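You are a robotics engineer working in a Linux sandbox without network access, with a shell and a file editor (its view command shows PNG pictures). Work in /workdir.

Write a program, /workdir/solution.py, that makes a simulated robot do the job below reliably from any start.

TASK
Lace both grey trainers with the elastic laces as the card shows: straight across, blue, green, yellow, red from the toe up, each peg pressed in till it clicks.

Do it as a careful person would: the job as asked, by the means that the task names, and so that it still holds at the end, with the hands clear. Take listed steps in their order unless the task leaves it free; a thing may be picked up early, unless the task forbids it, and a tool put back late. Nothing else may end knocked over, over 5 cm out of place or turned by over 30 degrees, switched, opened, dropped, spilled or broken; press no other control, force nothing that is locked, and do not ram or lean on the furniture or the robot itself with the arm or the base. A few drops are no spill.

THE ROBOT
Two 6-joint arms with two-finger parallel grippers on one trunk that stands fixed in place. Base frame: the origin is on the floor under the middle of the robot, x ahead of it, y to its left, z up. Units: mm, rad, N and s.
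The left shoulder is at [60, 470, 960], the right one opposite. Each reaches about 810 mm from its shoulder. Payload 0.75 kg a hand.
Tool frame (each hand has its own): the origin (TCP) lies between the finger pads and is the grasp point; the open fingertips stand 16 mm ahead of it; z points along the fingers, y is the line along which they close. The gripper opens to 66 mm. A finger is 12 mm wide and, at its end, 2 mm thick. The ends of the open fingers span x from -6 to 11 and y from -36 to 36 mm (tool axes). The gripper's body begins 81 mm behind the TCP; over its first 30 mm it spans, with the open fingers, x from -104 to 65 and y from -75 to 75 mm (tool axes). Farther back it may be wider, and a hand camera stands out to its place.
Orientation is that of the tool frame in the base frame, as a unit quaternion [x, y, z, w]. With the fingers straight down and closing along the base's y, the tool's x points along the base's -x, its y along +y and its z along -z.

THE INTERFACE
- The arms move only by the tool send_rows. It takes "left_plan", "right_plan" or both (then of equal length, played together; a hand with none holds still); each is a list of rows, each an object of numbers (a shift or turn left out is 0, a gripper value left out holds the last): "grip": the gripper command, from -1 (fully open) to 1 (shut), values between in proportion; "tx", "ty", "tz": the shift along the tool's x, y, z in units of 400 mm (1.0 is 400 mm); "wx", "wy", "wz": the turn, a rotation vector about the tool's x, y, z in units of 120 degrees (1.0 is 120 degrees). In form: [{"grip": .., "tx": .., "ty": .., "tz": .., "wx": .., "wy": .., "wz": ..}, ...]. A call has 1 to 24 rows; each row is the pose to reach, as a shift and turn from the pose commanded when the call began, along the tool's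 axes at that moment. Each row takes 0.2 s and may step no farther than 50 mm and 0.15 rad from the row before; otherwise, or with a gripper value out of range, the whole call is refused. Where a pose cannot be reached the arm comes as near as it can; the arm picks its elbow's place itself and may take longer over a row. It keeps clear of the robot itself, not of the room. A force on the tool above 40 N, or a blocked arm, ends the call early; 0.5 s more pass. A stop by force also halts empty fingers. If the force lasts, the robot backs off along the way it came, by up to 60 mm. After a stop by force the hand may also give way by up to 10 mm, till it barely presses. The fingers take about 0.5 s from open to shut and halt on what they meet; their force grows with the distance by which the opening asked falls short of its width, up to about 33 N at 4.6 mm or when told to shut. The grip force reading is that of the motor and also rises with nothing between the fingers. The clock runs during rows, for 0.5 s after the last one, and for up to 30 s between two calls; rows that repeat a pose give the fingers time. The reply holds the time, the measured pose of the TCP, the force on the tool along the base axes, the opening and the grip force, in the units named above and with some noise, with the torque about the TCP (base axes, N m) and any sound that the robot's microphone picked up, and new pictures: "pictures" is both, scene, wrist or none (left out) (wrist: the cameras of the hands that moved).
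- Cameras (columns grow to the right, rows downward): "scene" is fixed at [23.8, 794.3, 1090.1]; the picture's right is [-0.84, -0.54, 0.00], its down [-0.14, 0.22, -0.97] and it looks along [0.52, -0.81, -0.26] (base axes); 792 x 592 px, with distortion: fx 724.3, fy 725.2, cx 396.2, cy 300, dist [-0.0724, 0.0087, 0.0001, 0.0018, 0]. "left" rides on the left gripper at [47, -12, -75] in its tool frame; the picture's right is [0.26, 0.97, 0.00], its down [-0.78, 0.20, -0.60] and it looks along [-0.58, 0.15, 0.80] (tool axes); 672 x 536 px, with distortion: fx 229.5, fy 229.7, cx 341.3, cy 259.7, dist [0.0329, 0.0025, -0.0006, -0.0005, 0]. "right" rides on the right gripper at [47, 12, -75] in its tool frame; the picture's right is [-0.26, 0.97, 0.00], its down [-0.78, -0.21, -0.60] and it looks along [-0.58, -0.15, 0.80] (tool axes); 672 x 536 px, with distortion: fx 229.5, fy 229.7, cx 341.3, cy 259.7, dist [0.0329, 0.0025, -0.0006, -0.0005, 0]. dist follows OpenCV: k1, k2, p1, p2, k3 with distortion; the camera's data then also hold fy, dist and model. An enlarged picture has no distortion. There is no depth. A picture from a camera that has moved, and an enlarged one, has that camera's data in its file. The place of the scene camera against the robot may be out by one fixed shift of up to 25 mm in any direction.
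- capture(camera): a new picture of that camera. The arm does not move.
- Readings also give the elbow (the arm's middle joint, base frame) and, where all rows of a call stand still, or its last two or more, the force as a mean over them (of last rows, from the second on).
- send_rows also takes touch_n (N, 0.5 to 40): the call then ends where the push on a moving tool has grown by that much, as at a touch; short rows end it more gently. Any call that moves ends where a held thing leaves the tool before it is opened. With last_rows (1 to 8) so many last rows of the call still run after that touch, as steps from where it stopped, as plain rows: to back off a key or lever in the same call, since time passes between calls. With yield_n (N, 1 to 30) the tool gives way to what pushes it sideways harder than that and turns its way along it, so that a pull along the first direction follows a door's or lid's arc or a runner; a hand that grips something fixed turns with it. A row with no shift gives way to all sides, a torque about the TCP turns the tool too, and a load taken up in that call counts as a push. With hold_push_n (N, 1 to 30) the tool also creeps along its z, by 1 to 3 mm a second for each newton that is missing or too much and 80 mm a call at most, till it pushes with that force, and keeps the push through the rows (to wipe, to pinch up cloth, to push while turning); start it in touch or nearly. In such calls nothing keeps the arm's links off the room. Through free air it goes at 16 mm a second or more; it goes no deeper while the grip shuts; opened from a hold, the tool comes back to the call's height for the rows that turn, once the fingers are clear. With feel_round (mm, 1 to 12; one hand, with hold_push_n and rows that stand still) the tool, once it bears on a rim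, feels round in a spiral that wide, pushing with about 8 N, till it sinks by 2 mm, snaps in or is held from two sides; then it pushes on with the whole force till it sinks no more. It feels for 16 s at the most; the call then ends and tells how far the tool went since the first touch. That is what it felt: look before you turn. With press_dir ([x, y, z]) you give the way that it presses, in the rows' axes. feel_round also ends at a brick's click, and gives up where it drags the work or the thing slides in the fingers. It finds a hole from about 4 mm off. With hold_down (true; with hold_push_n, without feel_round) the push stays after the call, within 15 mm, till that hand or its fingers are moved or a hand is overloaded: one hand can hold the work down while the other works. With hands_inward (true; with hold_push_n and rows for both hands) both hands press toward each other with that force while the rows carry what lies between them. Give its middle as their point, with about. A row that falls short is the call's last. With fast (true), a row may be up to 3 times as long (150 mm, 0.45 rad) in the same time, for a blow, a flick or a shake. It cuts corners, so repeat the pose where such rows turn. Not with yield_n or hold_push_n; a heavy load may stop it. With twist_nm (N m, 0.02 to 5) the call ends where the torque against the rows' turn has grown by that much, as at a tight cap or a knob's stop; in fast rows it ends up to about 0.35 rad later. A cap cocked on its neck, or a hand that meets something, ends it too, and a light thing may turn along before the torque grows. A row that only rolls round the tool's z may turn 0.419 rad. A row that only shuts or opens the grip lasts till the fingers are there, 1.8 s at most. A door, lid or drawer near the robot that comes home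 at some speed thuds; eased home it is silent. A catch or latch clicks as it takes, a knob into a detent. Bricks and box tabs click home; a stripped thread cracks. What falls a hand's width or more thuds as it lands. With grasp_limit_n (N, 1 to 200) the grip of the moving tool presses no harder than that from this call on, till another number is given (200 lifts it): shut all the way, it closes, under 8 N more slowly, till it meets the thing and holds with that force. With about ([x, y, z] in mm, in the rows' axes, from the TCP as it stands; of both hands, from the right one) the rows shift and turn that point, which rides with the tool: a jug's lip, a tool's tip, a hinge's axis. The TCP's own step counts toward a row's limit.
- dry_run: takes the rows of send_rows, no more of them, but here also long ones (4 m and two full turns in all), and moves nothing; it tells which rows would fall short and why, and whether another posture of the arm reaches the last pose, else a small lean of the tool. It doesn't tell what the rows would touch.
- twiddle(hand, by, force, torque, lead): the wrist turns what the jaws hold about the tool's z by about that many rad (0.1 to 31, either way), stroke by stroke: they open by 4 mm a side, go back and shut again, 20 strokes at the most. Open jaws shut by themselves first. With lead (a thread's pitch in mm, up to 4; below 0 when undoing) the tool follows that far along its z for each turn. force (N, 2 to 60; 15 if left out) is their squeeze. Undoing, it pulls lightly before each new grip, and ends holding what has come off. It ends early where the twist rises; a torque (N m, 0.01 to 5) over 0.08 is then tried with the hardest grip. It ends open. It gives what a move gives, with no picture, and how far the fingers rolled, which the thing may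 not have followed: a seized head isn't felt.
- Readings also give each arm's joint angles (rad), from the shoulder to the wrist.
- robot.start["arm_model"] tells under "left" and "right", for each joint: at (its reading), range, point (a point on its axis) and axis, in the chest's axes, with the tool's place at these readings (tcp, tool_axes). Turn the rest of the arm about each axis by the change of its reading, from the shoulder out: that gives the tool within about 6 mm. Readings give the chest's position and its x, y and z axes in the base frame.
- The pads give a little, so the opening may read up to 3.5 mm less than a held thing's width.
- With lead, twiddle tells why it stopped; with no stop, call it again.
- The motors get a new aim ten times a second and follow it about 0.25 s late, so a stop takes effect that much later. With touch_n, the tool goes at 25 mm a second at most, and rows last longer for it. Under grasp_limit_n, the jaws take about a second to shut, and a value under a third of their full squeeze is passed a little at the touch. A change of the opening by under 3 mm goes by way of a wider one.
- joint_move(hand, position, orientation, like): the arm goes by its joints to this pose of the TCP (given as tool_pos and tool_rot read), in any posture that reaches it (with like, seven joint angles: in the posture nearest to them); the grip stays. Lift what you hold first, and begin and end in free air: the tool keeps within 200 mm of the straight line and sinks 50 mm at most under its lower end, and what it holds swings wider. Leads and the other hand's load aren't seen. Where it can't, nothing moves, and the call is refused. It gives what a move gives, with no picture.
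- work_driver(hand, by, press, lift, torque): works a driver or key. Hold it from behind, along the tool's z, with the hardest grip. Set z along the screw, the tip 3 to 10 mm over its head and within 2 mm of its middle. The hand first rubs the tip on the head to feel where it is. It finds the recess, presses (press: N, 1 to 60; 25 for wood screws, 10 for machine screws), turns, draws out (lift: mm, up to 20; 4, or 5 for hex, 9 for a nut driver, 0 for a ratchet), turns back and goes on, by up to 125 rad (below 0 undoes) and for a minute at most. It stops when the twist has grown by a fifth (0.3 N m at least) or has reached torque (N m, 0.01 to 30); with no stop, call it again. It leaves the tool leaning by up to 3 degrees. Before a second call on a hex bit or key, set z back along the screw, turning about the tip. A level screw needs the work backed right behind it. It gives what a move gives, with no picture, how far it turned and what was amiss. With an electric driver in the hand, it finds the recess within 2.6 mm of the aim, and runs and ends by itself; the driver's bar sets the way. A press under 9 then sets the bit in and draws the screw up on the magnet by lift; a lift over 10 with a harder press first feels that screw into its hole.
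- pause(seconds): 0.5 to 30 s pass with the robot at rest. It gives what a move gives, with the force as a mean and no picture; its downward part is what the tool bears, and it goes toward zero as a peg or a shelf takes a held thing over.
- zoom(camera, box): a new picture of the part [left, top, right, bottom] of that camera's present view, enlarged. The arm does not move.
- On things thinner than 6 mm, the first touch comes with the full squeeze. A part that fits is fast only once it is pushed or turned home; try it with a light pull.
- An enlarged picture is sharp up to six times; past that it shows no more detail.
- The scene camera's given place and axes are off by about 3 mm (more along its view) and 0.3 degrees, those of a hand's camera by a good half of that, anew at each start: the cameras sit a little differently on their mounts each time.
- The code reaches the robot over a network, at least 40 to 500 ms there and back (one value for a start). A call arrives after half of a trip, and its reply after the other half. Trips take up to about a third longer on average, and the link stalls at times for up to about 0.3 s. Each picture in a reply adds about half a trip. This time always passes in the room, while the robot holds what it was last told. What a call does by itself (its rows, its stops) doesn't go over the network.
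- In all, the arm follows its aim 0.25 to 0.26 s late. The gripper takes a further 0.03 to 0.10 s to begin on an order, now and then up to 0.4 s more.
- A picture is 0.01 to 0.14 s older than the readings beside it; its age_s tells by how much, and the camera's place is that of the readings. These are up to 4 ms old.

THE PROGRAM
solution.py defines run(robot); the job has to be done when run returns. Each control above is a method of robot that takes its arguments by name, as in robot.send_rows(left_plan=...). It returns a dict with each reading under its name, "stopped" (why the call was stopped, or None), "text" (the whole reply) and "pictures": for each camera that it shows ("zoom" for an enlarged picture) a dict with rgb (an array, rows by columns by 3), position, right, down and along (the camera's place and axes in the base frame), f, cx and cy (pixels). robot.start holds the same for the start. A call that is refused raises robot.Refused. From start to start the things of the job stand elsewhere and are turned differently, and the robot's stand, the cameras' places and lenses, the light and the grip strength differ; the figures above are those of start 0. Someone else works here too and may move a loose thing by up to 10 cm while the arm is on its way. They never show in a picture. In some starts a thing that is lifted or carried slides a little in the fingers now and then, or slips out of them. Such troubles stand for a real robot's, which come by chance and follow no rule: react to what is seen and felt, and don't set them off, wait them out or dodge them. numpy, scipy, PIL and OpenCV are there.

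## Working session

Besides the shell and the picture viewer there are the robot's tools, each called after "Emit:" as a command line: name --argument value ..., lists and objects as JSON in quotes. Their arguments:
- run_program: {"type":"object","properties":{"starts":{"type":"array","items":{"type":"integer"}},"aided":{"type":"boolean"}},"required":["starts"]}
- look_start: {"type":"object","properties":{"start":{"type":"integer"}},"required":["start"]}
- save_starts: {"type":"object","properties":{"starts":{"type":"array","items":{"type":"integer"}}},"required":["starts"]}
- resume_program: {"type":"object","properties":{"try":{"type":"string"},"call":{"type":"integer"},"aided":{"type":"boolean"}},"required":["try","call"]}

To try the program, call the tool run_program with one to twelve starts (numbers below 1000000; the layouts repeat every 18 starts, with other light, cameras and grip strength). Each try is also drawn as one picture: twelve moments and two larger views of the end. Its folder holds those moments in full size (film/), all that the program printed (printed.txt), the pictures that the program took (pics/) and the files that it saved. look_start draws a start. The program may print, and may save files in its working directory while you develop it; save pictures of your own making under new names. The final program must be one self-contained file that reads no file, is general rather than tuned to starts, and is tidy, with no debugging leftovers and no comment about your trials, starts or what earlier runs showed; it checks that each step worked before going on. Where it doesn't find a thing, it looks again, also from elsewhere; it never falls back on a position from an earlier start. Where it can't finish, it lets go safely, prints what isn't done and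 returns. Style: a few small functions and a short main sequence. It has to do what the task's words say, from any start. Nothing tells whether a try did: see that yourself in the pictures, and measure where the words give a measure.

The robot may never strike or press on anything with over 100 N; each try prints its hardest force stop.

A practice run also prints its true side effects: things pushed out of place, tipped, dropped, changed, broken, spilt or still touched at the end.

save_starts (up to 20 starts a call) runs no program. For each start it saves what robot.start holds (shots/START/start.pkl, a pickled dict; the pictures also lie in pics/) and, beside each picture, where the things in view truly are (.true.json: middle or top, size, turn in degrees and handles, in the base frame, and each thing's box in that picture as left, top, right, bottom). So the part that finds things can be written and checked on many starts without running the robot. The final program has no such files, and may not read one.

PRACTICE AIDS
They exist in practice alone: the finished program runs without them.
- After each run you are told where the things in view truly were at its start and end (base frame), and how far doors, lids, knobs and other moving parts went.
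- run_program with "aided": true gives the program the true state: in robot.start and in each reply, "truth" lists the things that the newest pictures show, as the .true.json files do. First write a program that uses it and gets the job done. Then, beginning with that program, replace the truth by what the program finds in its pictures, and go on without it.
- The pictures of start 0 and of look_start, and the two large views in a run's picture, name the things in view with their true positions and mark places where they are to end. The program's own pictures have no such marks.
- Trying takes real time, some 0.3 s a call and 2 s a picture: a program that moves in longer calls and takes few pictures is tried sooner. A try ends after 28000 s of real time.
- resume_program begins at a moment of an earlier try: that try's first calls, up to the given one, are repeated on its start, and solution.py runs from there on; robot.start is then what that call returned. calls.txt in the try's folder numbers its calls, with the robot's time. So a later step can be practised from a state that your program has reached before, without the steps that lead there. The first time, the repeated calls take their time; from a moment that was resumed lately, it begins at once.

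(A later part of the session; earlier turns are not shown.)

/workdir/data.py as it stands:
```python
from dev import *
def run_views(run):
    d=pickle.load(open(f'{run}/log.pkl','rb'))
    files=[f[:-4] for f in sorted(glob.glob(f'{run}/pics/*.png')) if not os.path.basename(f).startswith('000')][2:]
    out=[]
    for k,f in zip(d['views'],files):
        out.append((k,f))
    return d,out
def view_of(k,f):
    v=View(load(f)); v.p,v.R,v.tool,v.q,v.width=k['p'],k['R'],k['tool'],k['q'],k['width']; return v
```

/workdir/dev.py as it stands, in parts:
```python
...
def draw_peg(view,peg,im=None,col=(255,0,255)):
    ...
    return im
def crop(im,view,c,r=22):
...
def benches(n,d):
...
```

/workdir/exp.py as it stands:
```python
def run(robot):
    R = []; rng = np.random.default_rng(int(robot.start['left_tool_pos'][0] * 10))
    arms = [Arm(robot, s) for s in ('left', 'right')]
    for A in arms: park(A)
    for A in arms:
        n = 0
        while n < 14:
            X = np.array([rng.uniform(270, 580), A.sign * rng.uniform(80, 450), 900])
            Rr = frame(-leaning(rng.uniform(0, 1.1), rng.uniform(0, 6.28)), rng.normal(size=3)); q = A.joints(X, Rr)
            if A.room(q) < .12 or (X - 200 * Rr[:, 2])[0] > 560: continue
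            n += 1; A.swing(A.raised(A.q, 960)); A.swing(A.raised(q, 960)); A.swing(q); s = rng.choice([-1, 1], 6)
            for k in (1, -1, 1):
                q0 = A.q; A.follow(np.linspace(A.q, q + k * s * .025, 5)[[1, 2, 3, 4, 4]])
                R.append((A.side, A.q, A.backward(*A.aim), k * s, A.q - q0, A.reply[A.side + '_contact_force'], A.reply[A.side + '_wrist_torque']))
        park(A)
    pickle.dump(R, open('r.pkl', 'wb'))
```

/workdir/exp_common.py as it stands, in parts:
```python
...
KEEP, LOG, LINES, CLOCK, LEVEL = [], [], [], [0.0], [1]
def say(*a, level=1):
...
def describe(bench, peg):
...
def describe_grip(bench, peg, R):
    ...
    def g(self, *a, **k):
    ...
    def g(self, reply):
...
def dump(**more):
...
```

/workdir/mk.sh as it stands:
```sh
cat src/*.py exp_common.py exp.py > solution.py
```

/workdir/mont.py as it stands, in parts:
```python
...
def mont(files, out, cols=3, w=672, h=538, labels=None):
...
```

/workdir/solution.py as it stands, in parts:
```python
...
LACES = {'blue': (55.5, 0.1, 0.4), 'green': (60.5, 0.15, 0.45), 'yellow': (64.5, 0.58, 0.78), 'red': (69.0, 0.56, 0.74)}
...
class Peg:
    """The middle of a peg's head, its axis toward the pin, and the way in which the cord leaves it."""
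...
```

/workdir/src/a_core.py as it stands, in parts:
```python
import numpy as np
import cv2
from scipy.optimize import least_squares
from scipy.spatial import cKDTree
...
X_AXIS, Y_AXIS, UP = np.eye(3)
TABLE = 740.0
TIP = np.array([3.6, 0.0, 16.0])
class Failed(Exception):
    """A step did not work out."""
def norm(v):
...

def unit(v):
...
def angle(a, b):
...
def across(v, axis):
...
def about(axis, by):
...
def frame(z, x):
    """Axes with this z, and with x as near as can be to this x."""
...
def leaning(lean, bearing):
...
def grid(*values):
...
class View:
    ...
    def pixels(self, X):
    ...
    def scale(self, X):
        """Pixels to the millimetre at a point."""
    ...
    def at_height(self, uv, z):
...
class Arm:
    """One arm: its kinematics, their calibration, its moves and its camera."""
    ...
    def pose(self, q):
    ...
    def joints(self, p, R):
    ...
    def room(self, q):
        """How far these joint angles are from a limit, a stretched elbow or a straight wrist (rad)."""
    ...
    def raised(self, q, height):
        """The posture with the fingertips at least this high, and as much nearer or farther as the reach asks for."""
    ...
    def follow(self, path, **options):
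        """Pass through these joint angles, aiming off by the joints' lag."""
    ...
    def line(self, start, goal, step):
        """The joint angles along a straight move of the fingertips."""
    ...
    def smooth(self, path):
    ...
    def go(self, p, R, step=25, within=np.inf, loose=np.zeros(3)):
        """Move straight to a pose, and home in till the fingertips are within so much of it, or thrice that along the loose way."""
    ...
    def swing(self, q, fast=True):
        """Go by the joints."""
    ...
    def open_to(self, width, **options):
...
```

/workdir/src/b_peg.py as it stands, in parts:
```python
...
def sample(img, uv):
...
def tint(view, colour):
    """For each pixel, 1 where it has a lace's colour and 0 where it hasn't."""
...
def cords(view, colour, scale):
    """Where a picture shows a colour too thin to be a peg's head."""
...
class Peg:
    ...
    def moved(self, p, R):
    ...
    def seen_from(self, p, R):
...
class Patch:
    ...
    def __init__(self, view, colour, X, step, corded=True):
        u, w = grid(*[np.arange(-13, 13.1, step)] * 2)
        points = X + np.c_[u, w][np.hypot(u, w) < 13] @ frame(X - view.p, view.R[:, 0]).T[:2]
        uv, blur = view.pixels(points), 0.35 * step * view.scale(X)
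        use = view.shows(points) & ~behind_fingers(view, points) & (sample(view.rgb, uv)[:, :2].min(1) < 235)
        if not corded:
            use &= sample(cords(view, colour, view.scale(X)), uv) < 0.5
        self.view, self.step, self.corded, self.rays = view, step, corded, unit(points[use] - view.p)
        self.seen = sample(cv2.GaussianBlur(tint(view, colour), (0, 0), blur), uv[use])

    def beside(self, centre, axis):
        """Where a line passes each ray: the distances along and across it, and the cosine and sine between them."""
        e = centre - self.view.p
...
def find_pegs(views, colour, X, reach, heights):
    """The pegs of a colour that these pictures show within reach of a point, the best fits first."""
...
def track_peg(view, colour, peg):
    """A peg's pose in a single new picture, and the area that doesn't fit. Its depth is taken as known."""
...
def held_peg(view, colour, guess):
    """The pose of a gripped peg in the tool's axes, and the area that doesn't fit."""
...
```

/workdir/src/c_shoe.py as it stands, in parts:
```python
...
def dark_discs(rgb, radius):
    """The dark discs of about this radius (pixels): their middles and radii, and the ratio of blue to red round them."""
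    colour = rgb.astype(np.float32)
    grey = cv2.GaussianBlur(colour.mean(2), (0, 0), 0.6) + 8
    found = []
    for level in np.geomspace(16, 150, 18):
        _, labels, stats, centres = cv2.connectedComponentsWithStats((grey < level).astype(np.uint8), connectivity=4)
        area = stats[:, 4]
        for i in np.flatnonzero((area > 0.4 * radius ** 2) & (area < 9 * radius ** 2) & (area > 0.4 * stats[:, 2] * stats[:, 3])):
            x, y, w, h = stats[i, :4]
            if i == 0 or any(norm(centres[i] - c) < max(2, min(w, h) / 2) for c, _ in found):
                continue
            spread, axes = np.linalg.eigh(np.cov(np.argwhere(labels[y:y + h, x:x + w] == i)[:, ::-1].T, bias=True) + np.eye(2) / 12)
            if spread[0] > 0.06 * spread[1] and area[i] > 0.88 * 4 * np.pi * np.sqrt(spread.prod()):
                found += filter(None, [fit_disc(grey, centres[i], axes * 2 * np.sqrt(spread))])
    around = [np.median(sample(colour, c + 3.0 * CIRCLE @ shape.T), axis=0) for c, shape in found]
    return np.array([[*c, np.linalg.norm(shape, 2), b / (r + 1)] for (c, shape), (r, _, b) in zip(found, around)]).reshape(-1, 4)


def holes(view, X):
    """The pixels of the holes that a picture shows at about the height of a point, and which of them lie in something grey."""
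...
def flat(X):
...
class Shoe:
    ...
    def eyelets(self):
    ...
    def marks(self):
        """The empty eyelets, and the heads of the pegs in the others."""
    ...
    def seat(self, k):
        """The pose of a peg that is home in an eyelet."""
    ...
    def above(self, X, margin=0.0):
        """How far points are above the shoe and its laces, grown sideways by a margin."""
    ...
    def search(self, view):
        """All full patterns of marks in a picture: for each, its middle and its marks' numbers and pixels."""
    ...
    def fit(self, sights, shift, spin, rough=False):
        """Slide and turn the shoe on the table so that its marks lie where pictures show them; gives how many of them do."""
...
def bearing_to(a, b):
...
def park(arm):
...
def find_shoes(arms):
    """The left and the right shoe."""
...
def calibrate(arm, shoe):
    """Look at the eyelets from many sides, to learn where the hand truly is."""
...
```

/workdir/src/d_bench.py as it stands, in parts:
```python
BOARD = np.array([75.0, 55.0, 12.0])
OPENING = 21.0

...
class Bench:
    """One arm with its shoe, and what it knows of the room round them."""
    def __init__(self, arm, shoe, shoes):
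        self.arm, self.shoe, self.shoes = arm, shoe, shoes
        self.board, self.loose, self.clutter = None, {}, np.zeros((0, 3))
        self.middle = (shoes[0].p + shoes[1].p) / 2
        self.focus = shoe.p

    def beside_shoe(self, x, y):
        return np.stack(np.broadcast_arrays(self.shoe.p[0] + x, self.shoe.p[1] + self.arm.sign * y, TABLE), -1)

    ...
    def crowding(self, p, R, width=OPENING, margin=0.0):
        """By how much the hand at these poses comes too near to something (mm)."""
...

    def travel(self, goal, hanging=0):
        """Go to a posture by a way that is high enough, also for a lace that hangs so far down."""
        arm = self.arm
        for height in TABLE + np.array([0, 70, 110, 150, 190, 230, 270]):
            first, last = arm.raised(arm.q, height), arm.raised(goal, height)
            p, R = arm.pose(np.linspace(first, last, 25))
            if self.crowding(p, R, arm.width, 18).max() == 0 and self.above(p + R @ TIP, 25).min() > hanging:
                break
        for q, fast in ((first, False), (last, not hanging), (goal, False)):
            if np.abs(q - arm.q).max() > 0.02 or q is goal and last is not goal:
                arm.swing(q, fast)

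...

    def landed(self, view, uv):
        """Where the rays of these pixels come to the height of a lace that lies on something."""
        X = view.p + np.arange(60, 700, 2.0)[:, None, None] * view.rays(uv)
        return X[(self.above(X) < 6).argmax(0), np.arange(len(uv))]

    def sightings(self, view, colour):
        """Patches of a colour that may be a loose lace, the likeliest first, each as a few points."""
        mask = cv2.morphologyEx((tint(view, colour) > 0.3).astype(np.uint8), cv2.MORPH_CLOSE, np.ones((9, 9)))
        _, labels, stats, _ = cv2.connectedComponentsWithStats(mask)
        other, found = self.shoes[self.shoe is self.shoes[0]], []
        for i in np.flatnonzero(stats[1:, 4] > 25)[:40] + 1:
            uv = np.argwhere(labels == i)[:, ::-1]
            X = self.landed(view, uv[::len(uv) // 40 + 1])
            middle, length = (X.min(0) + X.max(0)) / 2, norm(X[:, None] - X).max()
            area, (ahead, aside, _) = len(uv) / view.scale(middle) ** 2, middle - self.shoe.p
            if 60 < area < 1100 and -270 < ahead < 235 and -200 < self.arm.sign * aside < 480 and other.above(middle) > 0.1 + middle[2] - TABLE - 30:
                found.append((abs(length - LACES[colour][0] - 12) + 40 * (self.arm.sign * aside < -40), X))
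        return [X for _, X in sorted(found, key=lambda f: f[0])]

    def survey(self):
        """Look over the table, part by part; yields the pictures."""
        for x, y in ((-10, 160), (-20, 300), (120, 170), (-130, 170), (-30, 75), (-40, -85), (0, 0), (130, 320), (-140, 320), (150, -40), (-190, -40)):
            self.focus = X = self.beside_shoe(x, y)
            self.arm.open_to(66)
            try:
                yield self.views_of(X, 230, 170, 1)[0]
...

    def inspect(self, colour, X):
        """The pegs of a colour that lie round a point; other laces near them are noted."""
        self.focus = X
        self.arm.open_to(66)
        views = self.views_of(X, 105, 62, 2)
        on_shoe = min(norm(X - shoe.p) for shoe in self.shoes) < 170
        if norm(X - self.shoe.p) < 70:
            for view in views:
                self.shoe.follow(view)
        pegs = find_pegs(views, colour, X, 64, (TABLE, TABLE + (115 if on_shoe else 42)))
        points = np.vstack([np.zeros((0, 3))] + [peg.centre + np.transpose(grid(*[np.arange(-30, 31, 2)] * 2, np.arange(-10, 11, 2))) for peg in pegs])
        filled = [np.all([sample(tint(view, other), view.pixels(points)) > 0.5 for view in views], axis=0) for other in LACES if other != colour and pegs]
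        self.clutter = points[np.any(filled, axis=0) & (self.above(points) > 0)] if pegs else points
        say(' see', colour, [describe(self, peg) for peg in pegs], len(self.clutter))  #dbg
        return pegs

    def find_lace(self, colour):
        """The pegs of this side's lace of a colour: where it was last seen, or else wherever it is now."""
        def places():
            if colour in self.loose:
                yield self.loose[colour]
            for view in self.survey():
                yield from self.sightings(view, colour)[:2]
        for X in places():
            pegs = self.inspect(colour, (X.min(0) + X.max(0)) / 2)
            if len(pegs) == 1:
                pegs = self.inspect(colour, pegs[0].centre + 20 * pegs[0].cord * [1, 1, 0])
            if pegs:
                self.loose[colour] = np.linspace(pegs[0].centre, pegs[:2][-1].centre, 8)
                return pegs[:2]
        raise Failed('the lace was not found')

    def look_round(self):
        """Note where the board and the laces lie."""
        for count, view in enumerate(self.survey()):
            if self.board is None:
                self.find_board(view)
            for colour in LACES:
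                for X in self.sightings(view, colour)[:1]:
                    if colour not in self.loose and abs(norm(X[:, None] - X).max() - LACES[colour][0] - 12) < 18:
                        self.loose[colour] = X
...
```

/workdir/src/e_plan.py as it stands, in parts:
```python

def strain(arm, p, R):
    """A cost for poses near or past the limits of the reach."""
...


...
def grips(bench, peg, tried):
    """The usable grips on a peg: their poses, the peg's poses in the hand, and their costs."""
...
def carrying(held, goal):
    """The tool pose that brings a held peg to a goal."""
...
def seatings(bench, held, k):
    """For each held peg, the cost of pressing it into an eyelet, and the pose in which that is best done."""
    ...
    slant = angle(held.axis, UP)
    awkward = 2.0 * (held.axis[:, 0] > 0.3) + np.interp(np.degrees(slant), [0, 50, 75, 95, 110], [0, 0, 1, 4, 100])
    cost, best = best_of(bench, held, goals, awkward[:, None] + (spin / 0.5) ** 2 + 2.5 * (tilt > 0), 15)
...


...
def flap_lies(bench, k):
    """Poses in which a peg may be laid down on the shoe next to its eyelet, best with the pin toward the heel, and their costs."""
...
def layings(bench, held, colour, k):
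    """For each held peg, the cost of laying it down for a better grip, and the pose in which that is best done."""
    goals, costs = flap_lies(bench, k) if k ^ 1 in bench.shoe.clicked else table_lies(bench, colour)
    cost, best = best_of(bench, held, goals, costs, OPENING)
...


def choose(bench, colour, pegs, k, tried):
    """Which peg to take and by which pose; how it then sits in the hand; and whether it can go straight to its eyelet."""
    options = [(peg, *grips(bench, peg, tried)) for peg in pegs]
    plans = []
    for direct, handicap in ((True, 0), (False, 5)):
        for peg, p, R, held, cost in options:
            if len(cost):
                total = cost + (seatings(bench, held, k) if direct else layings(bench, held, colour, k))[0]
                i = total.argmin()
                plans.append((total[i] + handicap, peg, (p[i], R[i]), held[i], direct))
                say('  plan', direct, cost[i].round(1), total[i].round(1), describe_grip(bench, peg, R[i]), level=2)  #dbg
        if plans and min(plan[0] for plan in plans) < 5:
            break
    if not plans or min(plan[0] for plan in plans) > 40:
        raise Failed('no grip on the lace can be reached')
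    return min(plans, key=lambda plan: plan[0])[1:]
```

```bash
cd /workdir && cat > ed.py <<'E'
def sub(f, a, b):
    s = open(f).read(); assert s.count(a) == 1, (f, a, s.count(a)); open(f, 'w').write(s.replace(a, b))
def between(f, a, b, new):
    s = open(f).read(); i = s.index(a); j = s.index(b, i) if b else len(s); open(f, 'w').write(s[:i] + new + s[j:])
A, B, C, D, E, F, G = ['src/' + n + '.py' for n in ('a_core', 'b_peg', 'c_shoe', 'd_bench', 'e_plan', 'f_act', 'g_main')]
E
python - <<'EOF'
from ed import *
sub(D, "OPENING = 21.0", "BOARD_HOLES = np.array([x + y for x in (-54, -18, 18, 54) for y in (31j, -31j)])\nOPENING = 21.0")
sub(D, "        self.board, self.loose, self.clutter = None, {}, np.zeros((0, 3))\n        self.middle = (shoes[0].p + shoes[1].p) / 2\n        self.focus = shoe.p\n",
 "        self.other, self.middle = shoes[shoe is shoes[0]], (shoes[0].p + shoes[1].p) / 2\n        self.board, self.loose, self.clutter = None, {}, np.zeros((0, 3))\n        self.focus, self.held = shoe.p, None\n")
sub(D, "np.broadcast_arrays(self.shoe.p[0] + x, self.shoe.p[1] + self.arm.sign * y, TABLE)", "np.broadcast_arrays(self.middle[0] + x, self.middle[1] + self.arm.sign * (y + 82), TABLE)")
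between(D, "    def travel", "    def landed", '''    def travel(self, goal):
        """Go to a posture by a way that is high enough, also for a lace that hangs from the hand."""
        arm, hanging = self.arm, 0 if self.held is None else 88
        for height in TABLE + np.array([0, 70, 110, 140, 170, 200, 235, 270]):
            first, last = arm.raised(arm.q, height), arm.raised(goal, height)
            p, R = arm.pose(np.linspace(first, last, 25))
            if self.crowding(p, R, arm.width, 18).max() == 0 and self.above(p + R @ TIP, 25).min() > hanging:
                break
        for q, fast in ((first, False), (last, not hanging), (goal, False)):
            if np.abs(q - arm.q).max() > 0.02 or q is goal and last is not goal:
                arm.swing(q, fast)

    def views_of(self, X, distance, radius, count):
        """Pictures of a point from different sides, none of them from behind a shoe."""
        arm, views = self.arm, []
        lean, side, roll = grid(np.arange(0.02, 0.9, 0.12), np.arange(-2.0, 2.1, 0.4) + np.random.uniform(-0.2, 0.2), [-0.8, 0, 0.8])
        R = frame(-leaning(lean, bearing_to(X, arm.shoulder) + side), leaning(np.pi / 2, bearing_to(X, arm.shoulder) + roll))
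        p = X - R @ [15 - 0.12 * (distance - 100) + 45 * (self.held is not None), 0, distance]
        q, eyes = arm.joints(p, R), p + R @ arm.eye[0]
        rays = unit(eyes - X)
        blocked = (self.above(X + np.arange(25, 130, 10)[:, None, None] * rays) < 6).any(0)
        cost = 100 * (arm.room(q) < 0.1) + 10 * self.crowding(p, R, 66, 18) + 10 * blocked + 2 * angle(rays, UP) + np.random.uniform(0, 0.4, len(q))
        for _ in range(count):
            i = np.argmin(cost + 0.3 * np.abs(q - arm.q).max(1))
            if cost[i] >= 100:
                raise Failed('a place cannot be looked at')
            self.travel(q[i])
            views.append(arm.zoom(X, radius))
            cost = cost + 25 * np.maximum(0.6 - angle(rays, rays[i]), 0)
        return views

    def find_shoe(self):
        """Look for the shoe where it was, and then round about."""
        shoe = self.shoe
        for x, y, radius in ((0, 0, 90), (0, 0, 150), (50, 60, 130), (-60, 60, 130), (-60, -50, 130), (50, -50, 130)):
            view = self.views_of(shoe.p + [x, self.arm.sign * y, 0], 1.2 * radius + 30, radius, 1)[0]
            found = [pattern for pattern in shoe.search(view) if abs(pattern[0] - flat(self.other.p)) > 60 and abs(pattern[0] - flat(shoe.p)) < 140]
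            if found:
                shoe.fit([(view, *found[0][1:])], 300, 1, rough=True)
                if shoe.follow([view] if radius < 100 else self.views_of(shoe.p, 130, 75, 2)) >= 4:
                    return
        raise Failed('the shoe was not found')

    def find_board(self, view):
        """The board beside the shoe is known by its four pairs of holes."""
        X = self.beside_shoe(0, 160) + BOARD[2] * UP
        P = flat(view.at_height(holes(view, X)[0], X[2]))
        a, b, row = grid(P, P, BOARD_HOLES[::2].real)
        way, best = (a - b) / 62.5j, 5
        ok = (np.abs(np.abs(way) - 1) < 0.14) & (np.abs(np.angle(way)) < 0.6)
        for pair, way, row in zip((a + b)[ok] / 2, way[ok] / np.abs(way[ok]), row[ok]):
            middle = pair - row * way
            count = (np.abs((middle + way * BOARD_HOLES)[:, None] - P).min(1) < 5.5).sum()
            if count > best:
                best, self.board = count, (np.array([middle.real, middle.imag, X[2]]), about(UP, np.angle(way)))
        say('board', best, self.board and self.board[0] - self.shoe.p, level=2)  #dbg
        return best

''')
sub(D, "        other, found = self.shoes[self.shoe is self.shoes[0]], []\n", "        found = []\n")
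sub(D, "and other.above(middle) > 0.1 + middle[2] - TABLE - 30:", "and not (norm(middle - self.other.p) < 70):")
between(D, "    def inspect", None, '''    def inspect(self, colour, X):
        """The pegs of a colour that lie round a point; other laces near them are noted."""
        self.focus = X
        self.arm.open_to(66)
        views = self.views_of(X, 105, 62, 2)
        on_shoe = min(norm(X - shoe.p) for shoe in self.shoes) < 170
        if norm(X - self.shoe.p) < 70 and self.shoe.follow(views) < 3:
            self.find_shoe()
        pegs = find_pegs(views, colour, X, 64, (TABLE, TABLE + (115 if on_shoe else 42)))
        points = np.vstack([np.zeros((0, 3))] + [peg.centre + np.transpose(grid(*[np.arange(-30, 31, 2)] * 2, np.arange(-10, 11, 2))) for peg in pegs])
        filled = [np.all([sample(tint(view, other), view.pixels(points)) > 0.5 for view in views], axis=0) for other in LACES if other != colour]
        self.clutter = points[np.any(filled, axis=0) & (self.above(points) > 0)]
        say(' see', colour, [describe(self, peg) for peg in pegs], len(self.clutter))  #dbg
        KEEP[-1]['pegs'] = KEEP[-2]['pegs'] = [(peg.centre, peg.axis, peg.cord) for peg in pegs]  #dbg
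        return pegs

    def places(self, colour):
        """Where to look for a lace: in its eyelets once it is begun; else where it was last seen, then all over the table."""
        k = 2 * COLOURS.index(colour)
        if self.shoe.clicked[k:k + 2].any():
            for _ in range(2):
                yield self.shoe.marks()[k:k + 2]
            return
        if colour in self.loose:
            yield self.loose.pop(colour)
        for view in self.survey():
            yield from self.sightings(view, colour)[:2]

    def find_lace(self, colour):
        """The pegs of this side's lace of a colour."""
        for X in self.places(colour):
            pegs = self.inspect(colour, (X.min(0) + X.max(0)) / 2)
            if len(pegs) == 1:
                pegs = max(self.inspect(colour, pegs[0].centre + 25 * pegs[0].cord * [1, 1, 0]), pegs, key=len)
            if pegs:
                self.loose[colour] = np.linspace(pegs[0].centre, pegs[:2][-1].centre, 8)
                return pegs[:2]
        raise Failed('the lace was not found')

    def look_round(self):
        """Note where the board and the laces lie."""
        for count, view in enumerate(self.survey()):
            if self.board is None:
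                self.find_board(view)
            for colour in LACES:
                for X in self.sightings(view, colour)[:1]:
                    if colour not in self.loose and abs(norm(X[:, None] - X).max() - LACES[colour][0] - 12) < 18:
                        self.loose[colour] = X
            if len(self.loose) == len(LACES) and self.board or count == 5:
                break
        say('survey', count, {c: (X.mean(0) - self.shoe.p)[:2].round() for c, X in self.loose.items()}, level=2)  #dbg
''')
sub(D, "for x, y in ((-10, 160), (-20, 300), (120, 170), (-130, 170), (-30, 75),", "for x, y in ((-10, 160), (-20, 300), (-130, 170), (120, 170), (-30, 75),")
sub(E, "np.interp(np.degrees(slant), [0, 50, 75, 95, 110], [0, 0, 1, 4, 100])", "np.interp(np.degrees(slant), [0, 15, 27, 39, 55, 75, 95, 110], [0, 0, 0.8, 0, 0, 1, 4, 100])")
sub(E, "flap_lies(bench, k) if k ^ 1 in bench.shoe.clicked else", "flap_lies(bench, k) if bench.shoe.clicked[k ^ 1] else")
between(E, "def choose", None, '''def choose(bench, colour, pegs, k, tried):
    """Which peg to take and by which pose, and whether it can go straight to its eyelet."""
    arm, plans = bench.arm, []
    options = [(peg, *grips(bench, peg, tried)) for peg in pegs]
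    for direct, handicap in ((True, 0), (False, 5)):
        for peg, p, R, held, cost in options:
            if not len(cost):
                continue
            further, goals = seatings(bench, held, k) if direct else layings(bench, held, colour, k)
            for i in np.argsort(cost + further)[:40]:
                there, axes = carrying(held[i], goals[i])
                if not bench.shoe.clicked[k ^ 1] or arm.smooth(arm.line((p[i] + LIFT * UP, R[i]), (there + LIFT * UP, axes), 5)):
                    plans.append((cost[i] + further[i] + handicap, peg, (p[i], R[i]), held[i], direct))
                    say('  plan', direct, cost[i].round(1), further[i].round(1), describe_grip(bench, peg, R[i]), level=2)  #dbg
                    break
        if plans and min(plan[0] for plan in plans) < 5:
            break
    if not plans or min(plan[0] for plan in plans) > 40:
        raise Failed('no grip on the lace can be reached')
    return min(plans, key=lambda plan: plan[0])[1:]
''')
sub(E, "def strain", "LIFT = 12.0\n\n\ndef strain")
open(F, 'w').write('''

def pick(bench, colour, peg, p, R, held):
    """Pinch a peg's head, after a last look at it, and lift it a little."""
    arm = bench.arm
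    back = max(b for b in (25, 32, 40) if b == 25 or arm.room(arm.joints(p - b * R[:, 2], R)) > 0)
    arm.open_to(OPENING)
    bench.travel(arm.joints(p - back * R[:, 2], R))
    seen, area = track_peg(arm.zoom(peg.centre, 22), colour, peg)
    say('  track', seen.centre - peg.centre, round(area), level=2)  #dbg
    if area > 45 or norm(seen.centre - peg.centre) > 6:
        raise Failed('the lace has moved')
    p = p + seen.centre - peg.centre
    arm.go(p - 12 * R[:, 2], R, 10, 1.0, R[:, 2])
    arm.go(p, R, 3, 1.5)
    miss = arm.miss(p, R) @ R
    arm.open_to(0)
    say('  at', miss, arm.count, 'width', arm.width, level=2)  #dbg
    if not 8.5 < arm.width < 13:
        raise Failed('the grip missed the peg')
    bench.held = Peg(held.centre - miss * [1, 0, 1], held.axis, held.cord)
    arm.go(p + LIFT * UP, R, 5)


def check_hold(bench, colour, radius=36):
    """See how the peg sits in the hand; gives the picture."""
    arm, held = bench.arm, bench.held
    view = arm.zoom(arm.p + arm.R @ (held.centre + [4, 0, 8]), radius)
    bench.held, area = held_peg(view, colour, held)
    say('  held', bench.held.centre, 'was', held.centre[::2], np.degrees([np.arctan2(-h.axis[0], h.axis[2]) for h in (bench.held, held)] + [angle(bench.held.cord, held.cord)]).round(), round(area), arm.width, versus(arm, colour, bench.held.moved(arm.p, arm.R)), level=2)  #dbg
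    KEEP[-1]['held'] = bench.held.centre, bench.held.axis, bench.held.cord  #dbg
    if arm.width < 8.5 or area > 40:
        bench.held = held
        raise Failed('the peg has slipped')
    return view


def trail(goal, colour):
    """The way to a goal on which a lace's hanging end is set down first, where its cord is to point: shifts from the goal."""
    way = np.array([[0.76, 1.0], [0.61, 0.58], [0.4, 0.25], [0.16, 0.05], [0, 0]]) * LACES[colour][0]
    return way @ [unit(goal.cord * [1, 1, 0]), UP]


def hover(bench, goal, shift):
    """The posture that holds the peg so far from a goal, or as near to that as the reach allows."""
    p, R = carrying(bench.held, goal)
    return bench.arm.raised(bench.arm.joints(p + shift - 0.1 * UP, R), p[2] + shift[2])


def seating(bench, k):
    cost, goals = seatings(bench, bench.held[None], k)
    if cost[0] > 20:
        raise Failed('the peg sits too badly in the hand')
    return goals[0]


def bring_first(bench, colour, k):
    """Carry a lace to its first eyelet, so that its other peg comes to lie by the second."""
    way = trail(bench.shoe.seat(k), colour) + 15 * UP
    bench.travel(hover(bench, seating(bench, k), way[0] + 8 * UP))
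    if bench.shoe.follow([check_hold(bench, colour, 62)]) < 2:
        bench.find_shoe()
        bench.travel(hover(bench, seating(bench, k), way[0] + 8 * UP))
    goal = seating(bench, k)
    bench.loose[colour] = bench.shoe.eyelets()[[k, k ^ 1]]
    for shift in way[1:]:
        bench.arm.swing(hover(bench, goal, shift), False)


def bring_second(bench, goal):
    """Carry a lace's second peg to just above a goal, straight and slowly so that the cord stays slack."""
    p, R = carrying(bench.held, goal)
    bench.arm.go(p + LIFT * UP, R, 6)


def press(bench, goal, aside):
    """Lower the held peg's pin into an eyelet and push, keeping it on its line; gives whether it clicked."""
    arm, clicks, up = bench.arm, bench.arm.clicks, -goal.axis
    p, R = carrying(bench.held, goal)
    p, trim = p + aside * across(R[:, 0] + R[:, 2] * np.sign(R[:, 0] @ up), up), np.zeros(3)
    arm.go(p + 11 * up, R, 3, 0.6, up)
    trace = [bench.held.moved(arm.p, arm.R).seen_from(goal.centre, goal.axes()).centre.round(1).tolist(), arm.count]  #dbg
    for depth in (-6, -2, 2, 6, 10, 15, 20):
        arm.follow(arm.joints(p + trim - (depth - np.array([[2], [0]])) * up, R))
        miss = arm.miss(p, R)
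        drift = miss - up * (miss @ up)
        trace.append(bench.held.moved(arm.p, arm.R).seen_from(goal.centre, goal.axes()).centre.round(1).tolist())  #dbg
        if arm.clicks > clicks or norm(drift) > 4 or miss @ up < -4:
            break
        trim -= 0.6 * drift
    say('  press', aside, str(trace).replace(',', ''), np.array(arm.reply[arm.side + '_contact_force']) @ up // 1, arm.clicks > clicks)  #dbg
    arm.follow([arm.q])
    if arm.clicks == clicks:
        arm.go(p + LIFT * up, R, 4)
    return arm.clicks > clicks


def press_in(bench, colour, k):
    """Bring the held peg home in an eyelet."""
    if bench.shoe.clicked[k ^ 1]:
        bring_second(bench, seating(bench, k))
    else:
        bring_first(bench, colour, k)
    for aside in (0, 0, 1.5, -1.5):
        bench.shoe.follow([check_hold(bench, colour)])
        goal = seating(bench, k)
        say('  seat', k, np.degrees([angle(goal.cord, bench.shoe.seat(k).cord), angle(goal.axis, bench.shoe.seat(k).axis)]).round(), level=2)  #dbg
        if press(bench, goal, aside):
            bench.shoe.clicked[k], bench.held = True, None
            return
    raise Failed('the peg did not click')


def lay_down(bench, colour, k):
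    """Put the held peg down where it can be gripped better."""
    cost, goals = layings(bench, bench.held[None], colour, k)
    goal = goals[0]
    say(' lay', cost.round(1), describe(bench, goal))  #dbg
    if cost[0] > 100:
        raise Failed('the peg cannot be laid down')
    if bench.shoe.clicked[k ^ 1]:
        bring_second(bench, goal)
    else:
        way = trail(goal, colour) + 8 * UP
        bench.travel(hover(bench, goal, way[0] + 8 * UP))
        bench.loose[colour] = np.linspace(goal.centre, goal.centre + 60 * goal.cord, 8)
        for shift in way[1:]:
            bench.arm.swing(hover(bench, goal, shift), False)
    bench.arm.go(*carrying(bench.held, goal), 3)


def let_go(bench, colour, k):
    """Lay down what is still held, open the fingers and draw back."""
    arm = bench.arm
    with suppress(Failed):
        if bench.held is not None and arm.width > 8:
            lay_down(bench, colour, k)
        elif bench.held is not None:
            bench.loose[colour] = np.array([[*arm.p[:2], TABLE + 6 + min(arm.p[2] - TABLE - bench.above(arm.p), 80)]])
    bench.held = None
    if arm.width < OPENING + 2:
        arm.open_to(OPENING - 2)
        with suppress(Failed):
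            arm.swing(arm.raised(arm.q, arm.p[2] + 30), False)


def lace(bench, colour, attempts):
    """Bring both pegs of a lace home in their eyelets, the inner one first; gives whether they are seen there."""
    shoe, tried, outer = bench.shoe, [], 2 * COLOURS.index(colour)
    for _ in range(attempts):
        k = outer
        try:
            pegs = bench.find_lace(colour)
            home = [min(pegs, key=lambda peg: norm(peg.centre - shoe.seat(j).centre)) for j in (outer, outer + 1)]
            for j, peg in enumerate(home, outer):
                if norm(peg.centre - shoe.seat(j).centre) < 6: say('  seated', j, peg.seen_from(shoe.seat(j).centre, shoe.seat(j).axes()).centre, level=2)  #dbg
                shoe.clicked[j] &= len(pegs) < 2 or norm(peg.centre - shoe.seat(j).centre) < 3.5
            if shoe.clicked[outer:outer + 2].all():
                return True
            k = outer + (not shoe.clicked[outer + 1])
            free = [peg for peg in pegs if not shoe.clicked[k ^ 1] or norm(peg.centre - shoe.seat(k ^ 1).centre) > 8]
            peg, (p, R), held, direct = choose(bench, colour, free, k, tried)
            say(' take', k, direct, describe_grip(bench, peg, R))  #dbg
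            tried.append((peg.centre, R))
            pick(bench, colour, peg, p, R, held)
            if direct:
                press_in(bench, colour, k)
            else:
                check_hold(bench, colour)
        except Failed as trouble:
            say(' FAILED', trouble)  #dbg
        let_go(bench, colour, k)
    return False
''')
sub(A, "import numpy as np\nimport cv2\n", "from contextlib import suppress\n\nimport cv2\nimport numpy as np\n")
s = open('exp_common.py').read()
s += '''TRUTH = [None]
def versus(arm, colour, peg):
    t = [t for t in TRUTH[0] or [] if t['name'] == colour + ' lace peg' and norm(t['centre'] - peg.centre) < 12]
    if not t: return ''
    t = t[0]; return 'true %s tilt %d/%d' % (np.array(t['centre']) - peg.centre - 4 * peg.axis, t.get('tilt', 0), np.degrees(angle(-peg.axis, UP)))
class Watch:
    def __init__(s, robot): s.robot = robot
    def __getattr__(s, k): return getattr(s.robot, k)
    def zoom(s, **k):
        r = s.robot.zoom(**k); TRUTH[0] = r.get('truth'); return r
'''
open('exp_common.py', 'w').write(s)
open('exp.py', 'w').write('''def run(robot):
    t0 = time.process_time(); out = {}; LEVEL[0] = 0; robot = Watch(robot); res = []
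    arms = [Arm(robot, s) for s in ('left', 'right')]
    for A in arms: park(A)
    try:
        shoes = find_shoes(arms)
        for A, shoe in zip(arms, shoes):
            calibrate(A, shoe); bench = Bench(A, shoe, shoes)
            out[A.side] = dict(offsets=A.offsets, mount=A.mount, p=shoe.p, R=shoe.R, eye=A.eye)
            bench.look_round()
            for colour in COLOURS:
                res.append(int(lace(bench, colour, 6))); say('LACE', A.side, colour, res[-1])
                if res[-2:] == [0, 0]: break
            bench.travel(A.raised(A.q, 960)); park(A); break
    except Exception:
        say(traceback.format_exc()[-600:], level=0)
    finally:
        dump(out=out); print(res, 'cpu', round(time.process_time() - t0))
''')
EOF
sh mk.sh; cat > t27.py <<'E'
from data import *
for n,i in ((0,13),(3,12),(4,13),(7,18),(2,13),(1,13)):
    d,vs=run_views(f'runs/017_start{n}'); v=view_of(*vs[i-1]); o=d['out']['left']; d['out']['right']=dict(o,p=o['p']-[0,164,0]); b=benches(n,d)['left']; LEVEL[0]=2
    b.find_board(v)
for n,i,s in ((3,19,45),(3,23,45),(7,28,65),(7,34,45),(0,17,75),(4,30,55),(4,40,-55),(2,20,50)):
    d,vs=run_views(f'runs/017_start{n}'); v=view_of(*vs[i-1]); h=Peg(*vs[i-1][0]['held']); a=np.radians(s)
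    ax=np.array([-np.sin(a),0,np.cos(a)]); g,area=held_peg(v,'blue',Peg(h.centre+[0,0,.7],ax,across(h.cord,ax)))
    print(n,i,h.centre,g.centre,np.degrees([np.arctan2(-x.axis[0],x.axis[2]) for x in (h,g)]),round(area),np.degrees(angle(h.cord,g.cord)).round())
d,vs=run_views('runs/017_start3'); o=d['out']['left']; sh=Shoe(1,o['p'],o['R']); sh.clicked[1]=True
V=[view_of(*vs[i]) for i in (19,20)]; print(sh.follow(V)); print([(p[0]-flat(sh.p),p[1]) for v in V+[view_of(*vs[i]) for i in (26,27)] for p in sh.search(v)])
E
python t27.py
```

```text
0 #0 board 8 [-10.58 138.62 -66.62]
0 #0 board 8 [-23.46 163.41 -66.6 ]
0 #0 board 8 [ 21.   135.77 -66.56]
0 #0 board 8 [-29.14 172.65 -66.62]
0 #0 board 8 [-11.53 156.85 -66.62]
0 #0 board 7 [-11.97 156.87 -66.61]
3 19 [ 2.06 -0.01 14.04] [ 1.76  0.02 14.48] [39.67 41.23] 1 1.0
3 23 [ 3.75  0.02 12.34] [ 3.25  0.14 11.72] [35.41 51.12] 3 14.0
7 28 [ 0.27  0.02 13.85] [-0.05  0.04 14.35] [64.58 69.35] 19 3.0
7 34 [ 7.59  0.05 15.25] [ 6.9   0.08 15.56] [26.63 34.63] 35 4.0
0 17 [ 7.42  0.08 15.93] [ 7.28  0.13 16.38] [66.81 68.35] 2 1.0
4 30 [ 7.34  0.01 15.89] [ 6.97 -0.05 16.59] [42.1  45.74] 4 2.0
4 40 [ 0.94 -0.01 13.64] [ 0.53 -0.01 14.12] [-56.48 -53.27] 1 2.0
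2 20 [ 3.85 -0.   14.62] [ 3.79  0.02 15.24] [50.3  46.49] 1 7.0
0 #0   shoe [[1, 2, 3, 5], [1, 3, 5]] [1.04 0.5 ] -0.6 [0.52 0.13 0.09 0.1  0.78 0.04 0.08]
7
[]
```

```bash
cd /workdir && cat > t28.py <<'E'
from data import *
ims=[]
for n,i,s in ((3,23,45),(7,28,65),(7,34,45),(2,20,50)):
    d,vs=run_views(f'runs/017_start{n}'); v=view_of(*vs[i-1]); h=Peg(*vs[i-1][0]['held']); a=np.radians(s)
    ax=np.array([-np.sin(a),0,np.cos(a)]); g,area=held_peg(v,'blue',Peg(h.centre+[0,0,.7],ax,across(h.cord,ax))); g=g.moved(*v.tool)
    t=np.dstack([tint(v,'blue')*255]*3).astype(np.uint8); t[...,0]=np.maximum(t[...,0]*.5,cords(v,'blue',v.scale(g.centre))*255)
    ims+=[crop(draw_peg(v,g),v,g.centre,13),crop(draw_peg(v,g,t.copy()),v,g.centre,13)]
mont(ims[::2]+ims[1::2],'v/a.png',4,320,256)
E
python t28.py
```

```text
(no output)
```

View /workdir/v/a.png

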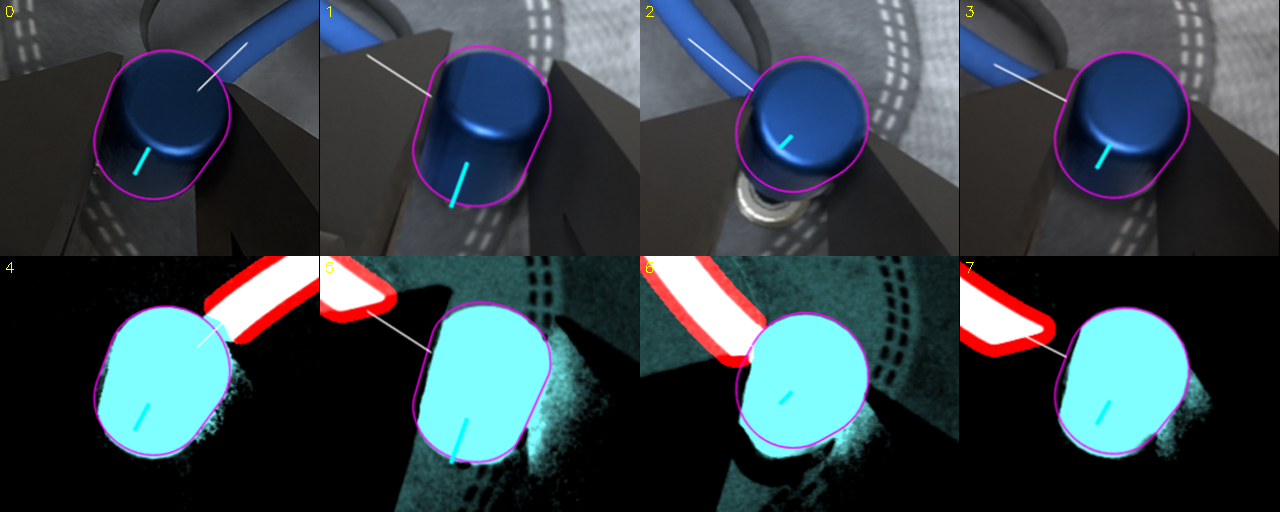

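```bash
cd /workdir && python - <<'EOF'
from ed import *
sub(B, "        self.seen = sample(cv2.GaussianBlur(tint(view, colour), (0, 0), blur), uv[use])\n", "        seen = sample(cv2.GaussianBlur(tint(view, colour), (0, 0), blur), uv[use])\n        ground = np.percentile(np.r_[seen[seen < 0.6], 0], 65)\n        self.seen = np.maximum(seen - ground, 0) / (1 - ground)\n")
EOF
sh mk.sh; python t27.py | tail -11
```

```text
3 19 [ 2.06 -0.01 14.04] [ 1.76  0.02 14.48] [39.67 41.2 ] 1 1.0
3 23 [ 3.75  0.02 12.34] [ 3.26  0.14 11.69] [35.41 51.13] 3 14.0
7 28 [ 0.27  0.02 13.85] [-0.15  0.04 14.19] [64.58 64.94] 2 0.0
7 34 [ 7.59  0.05 15.25] [ 6.58  0.06 15.32] [26.63 37.72] 2 10.0
0 17 [ 7.42  0.08 15.93] [ 7.28  0.13 16.38] [66.81 68.35] 2 1.0
4 30 [ 7.34  0.01 15.89] [ 6.97 -0.05 16.59] [42.1  45.74] 4 2.0
4 40 [ 0.94 -0.01 13.64] [ 0.53 -0.01 14.12] [-56.48 -53.27] 1 2.0
2 20 [ 3.85 -0.   14.62] [ 3.79  0.02 15.24] [50.3  46.49] 1 7.0
0 #0   shoe [[1, 2, 3, 5], [1, 3, 5]] [1.04 0.5 ] -0.6 [0.52 0.13 0.09 0.1  0.78 0.04 0.08]
7
[]
```

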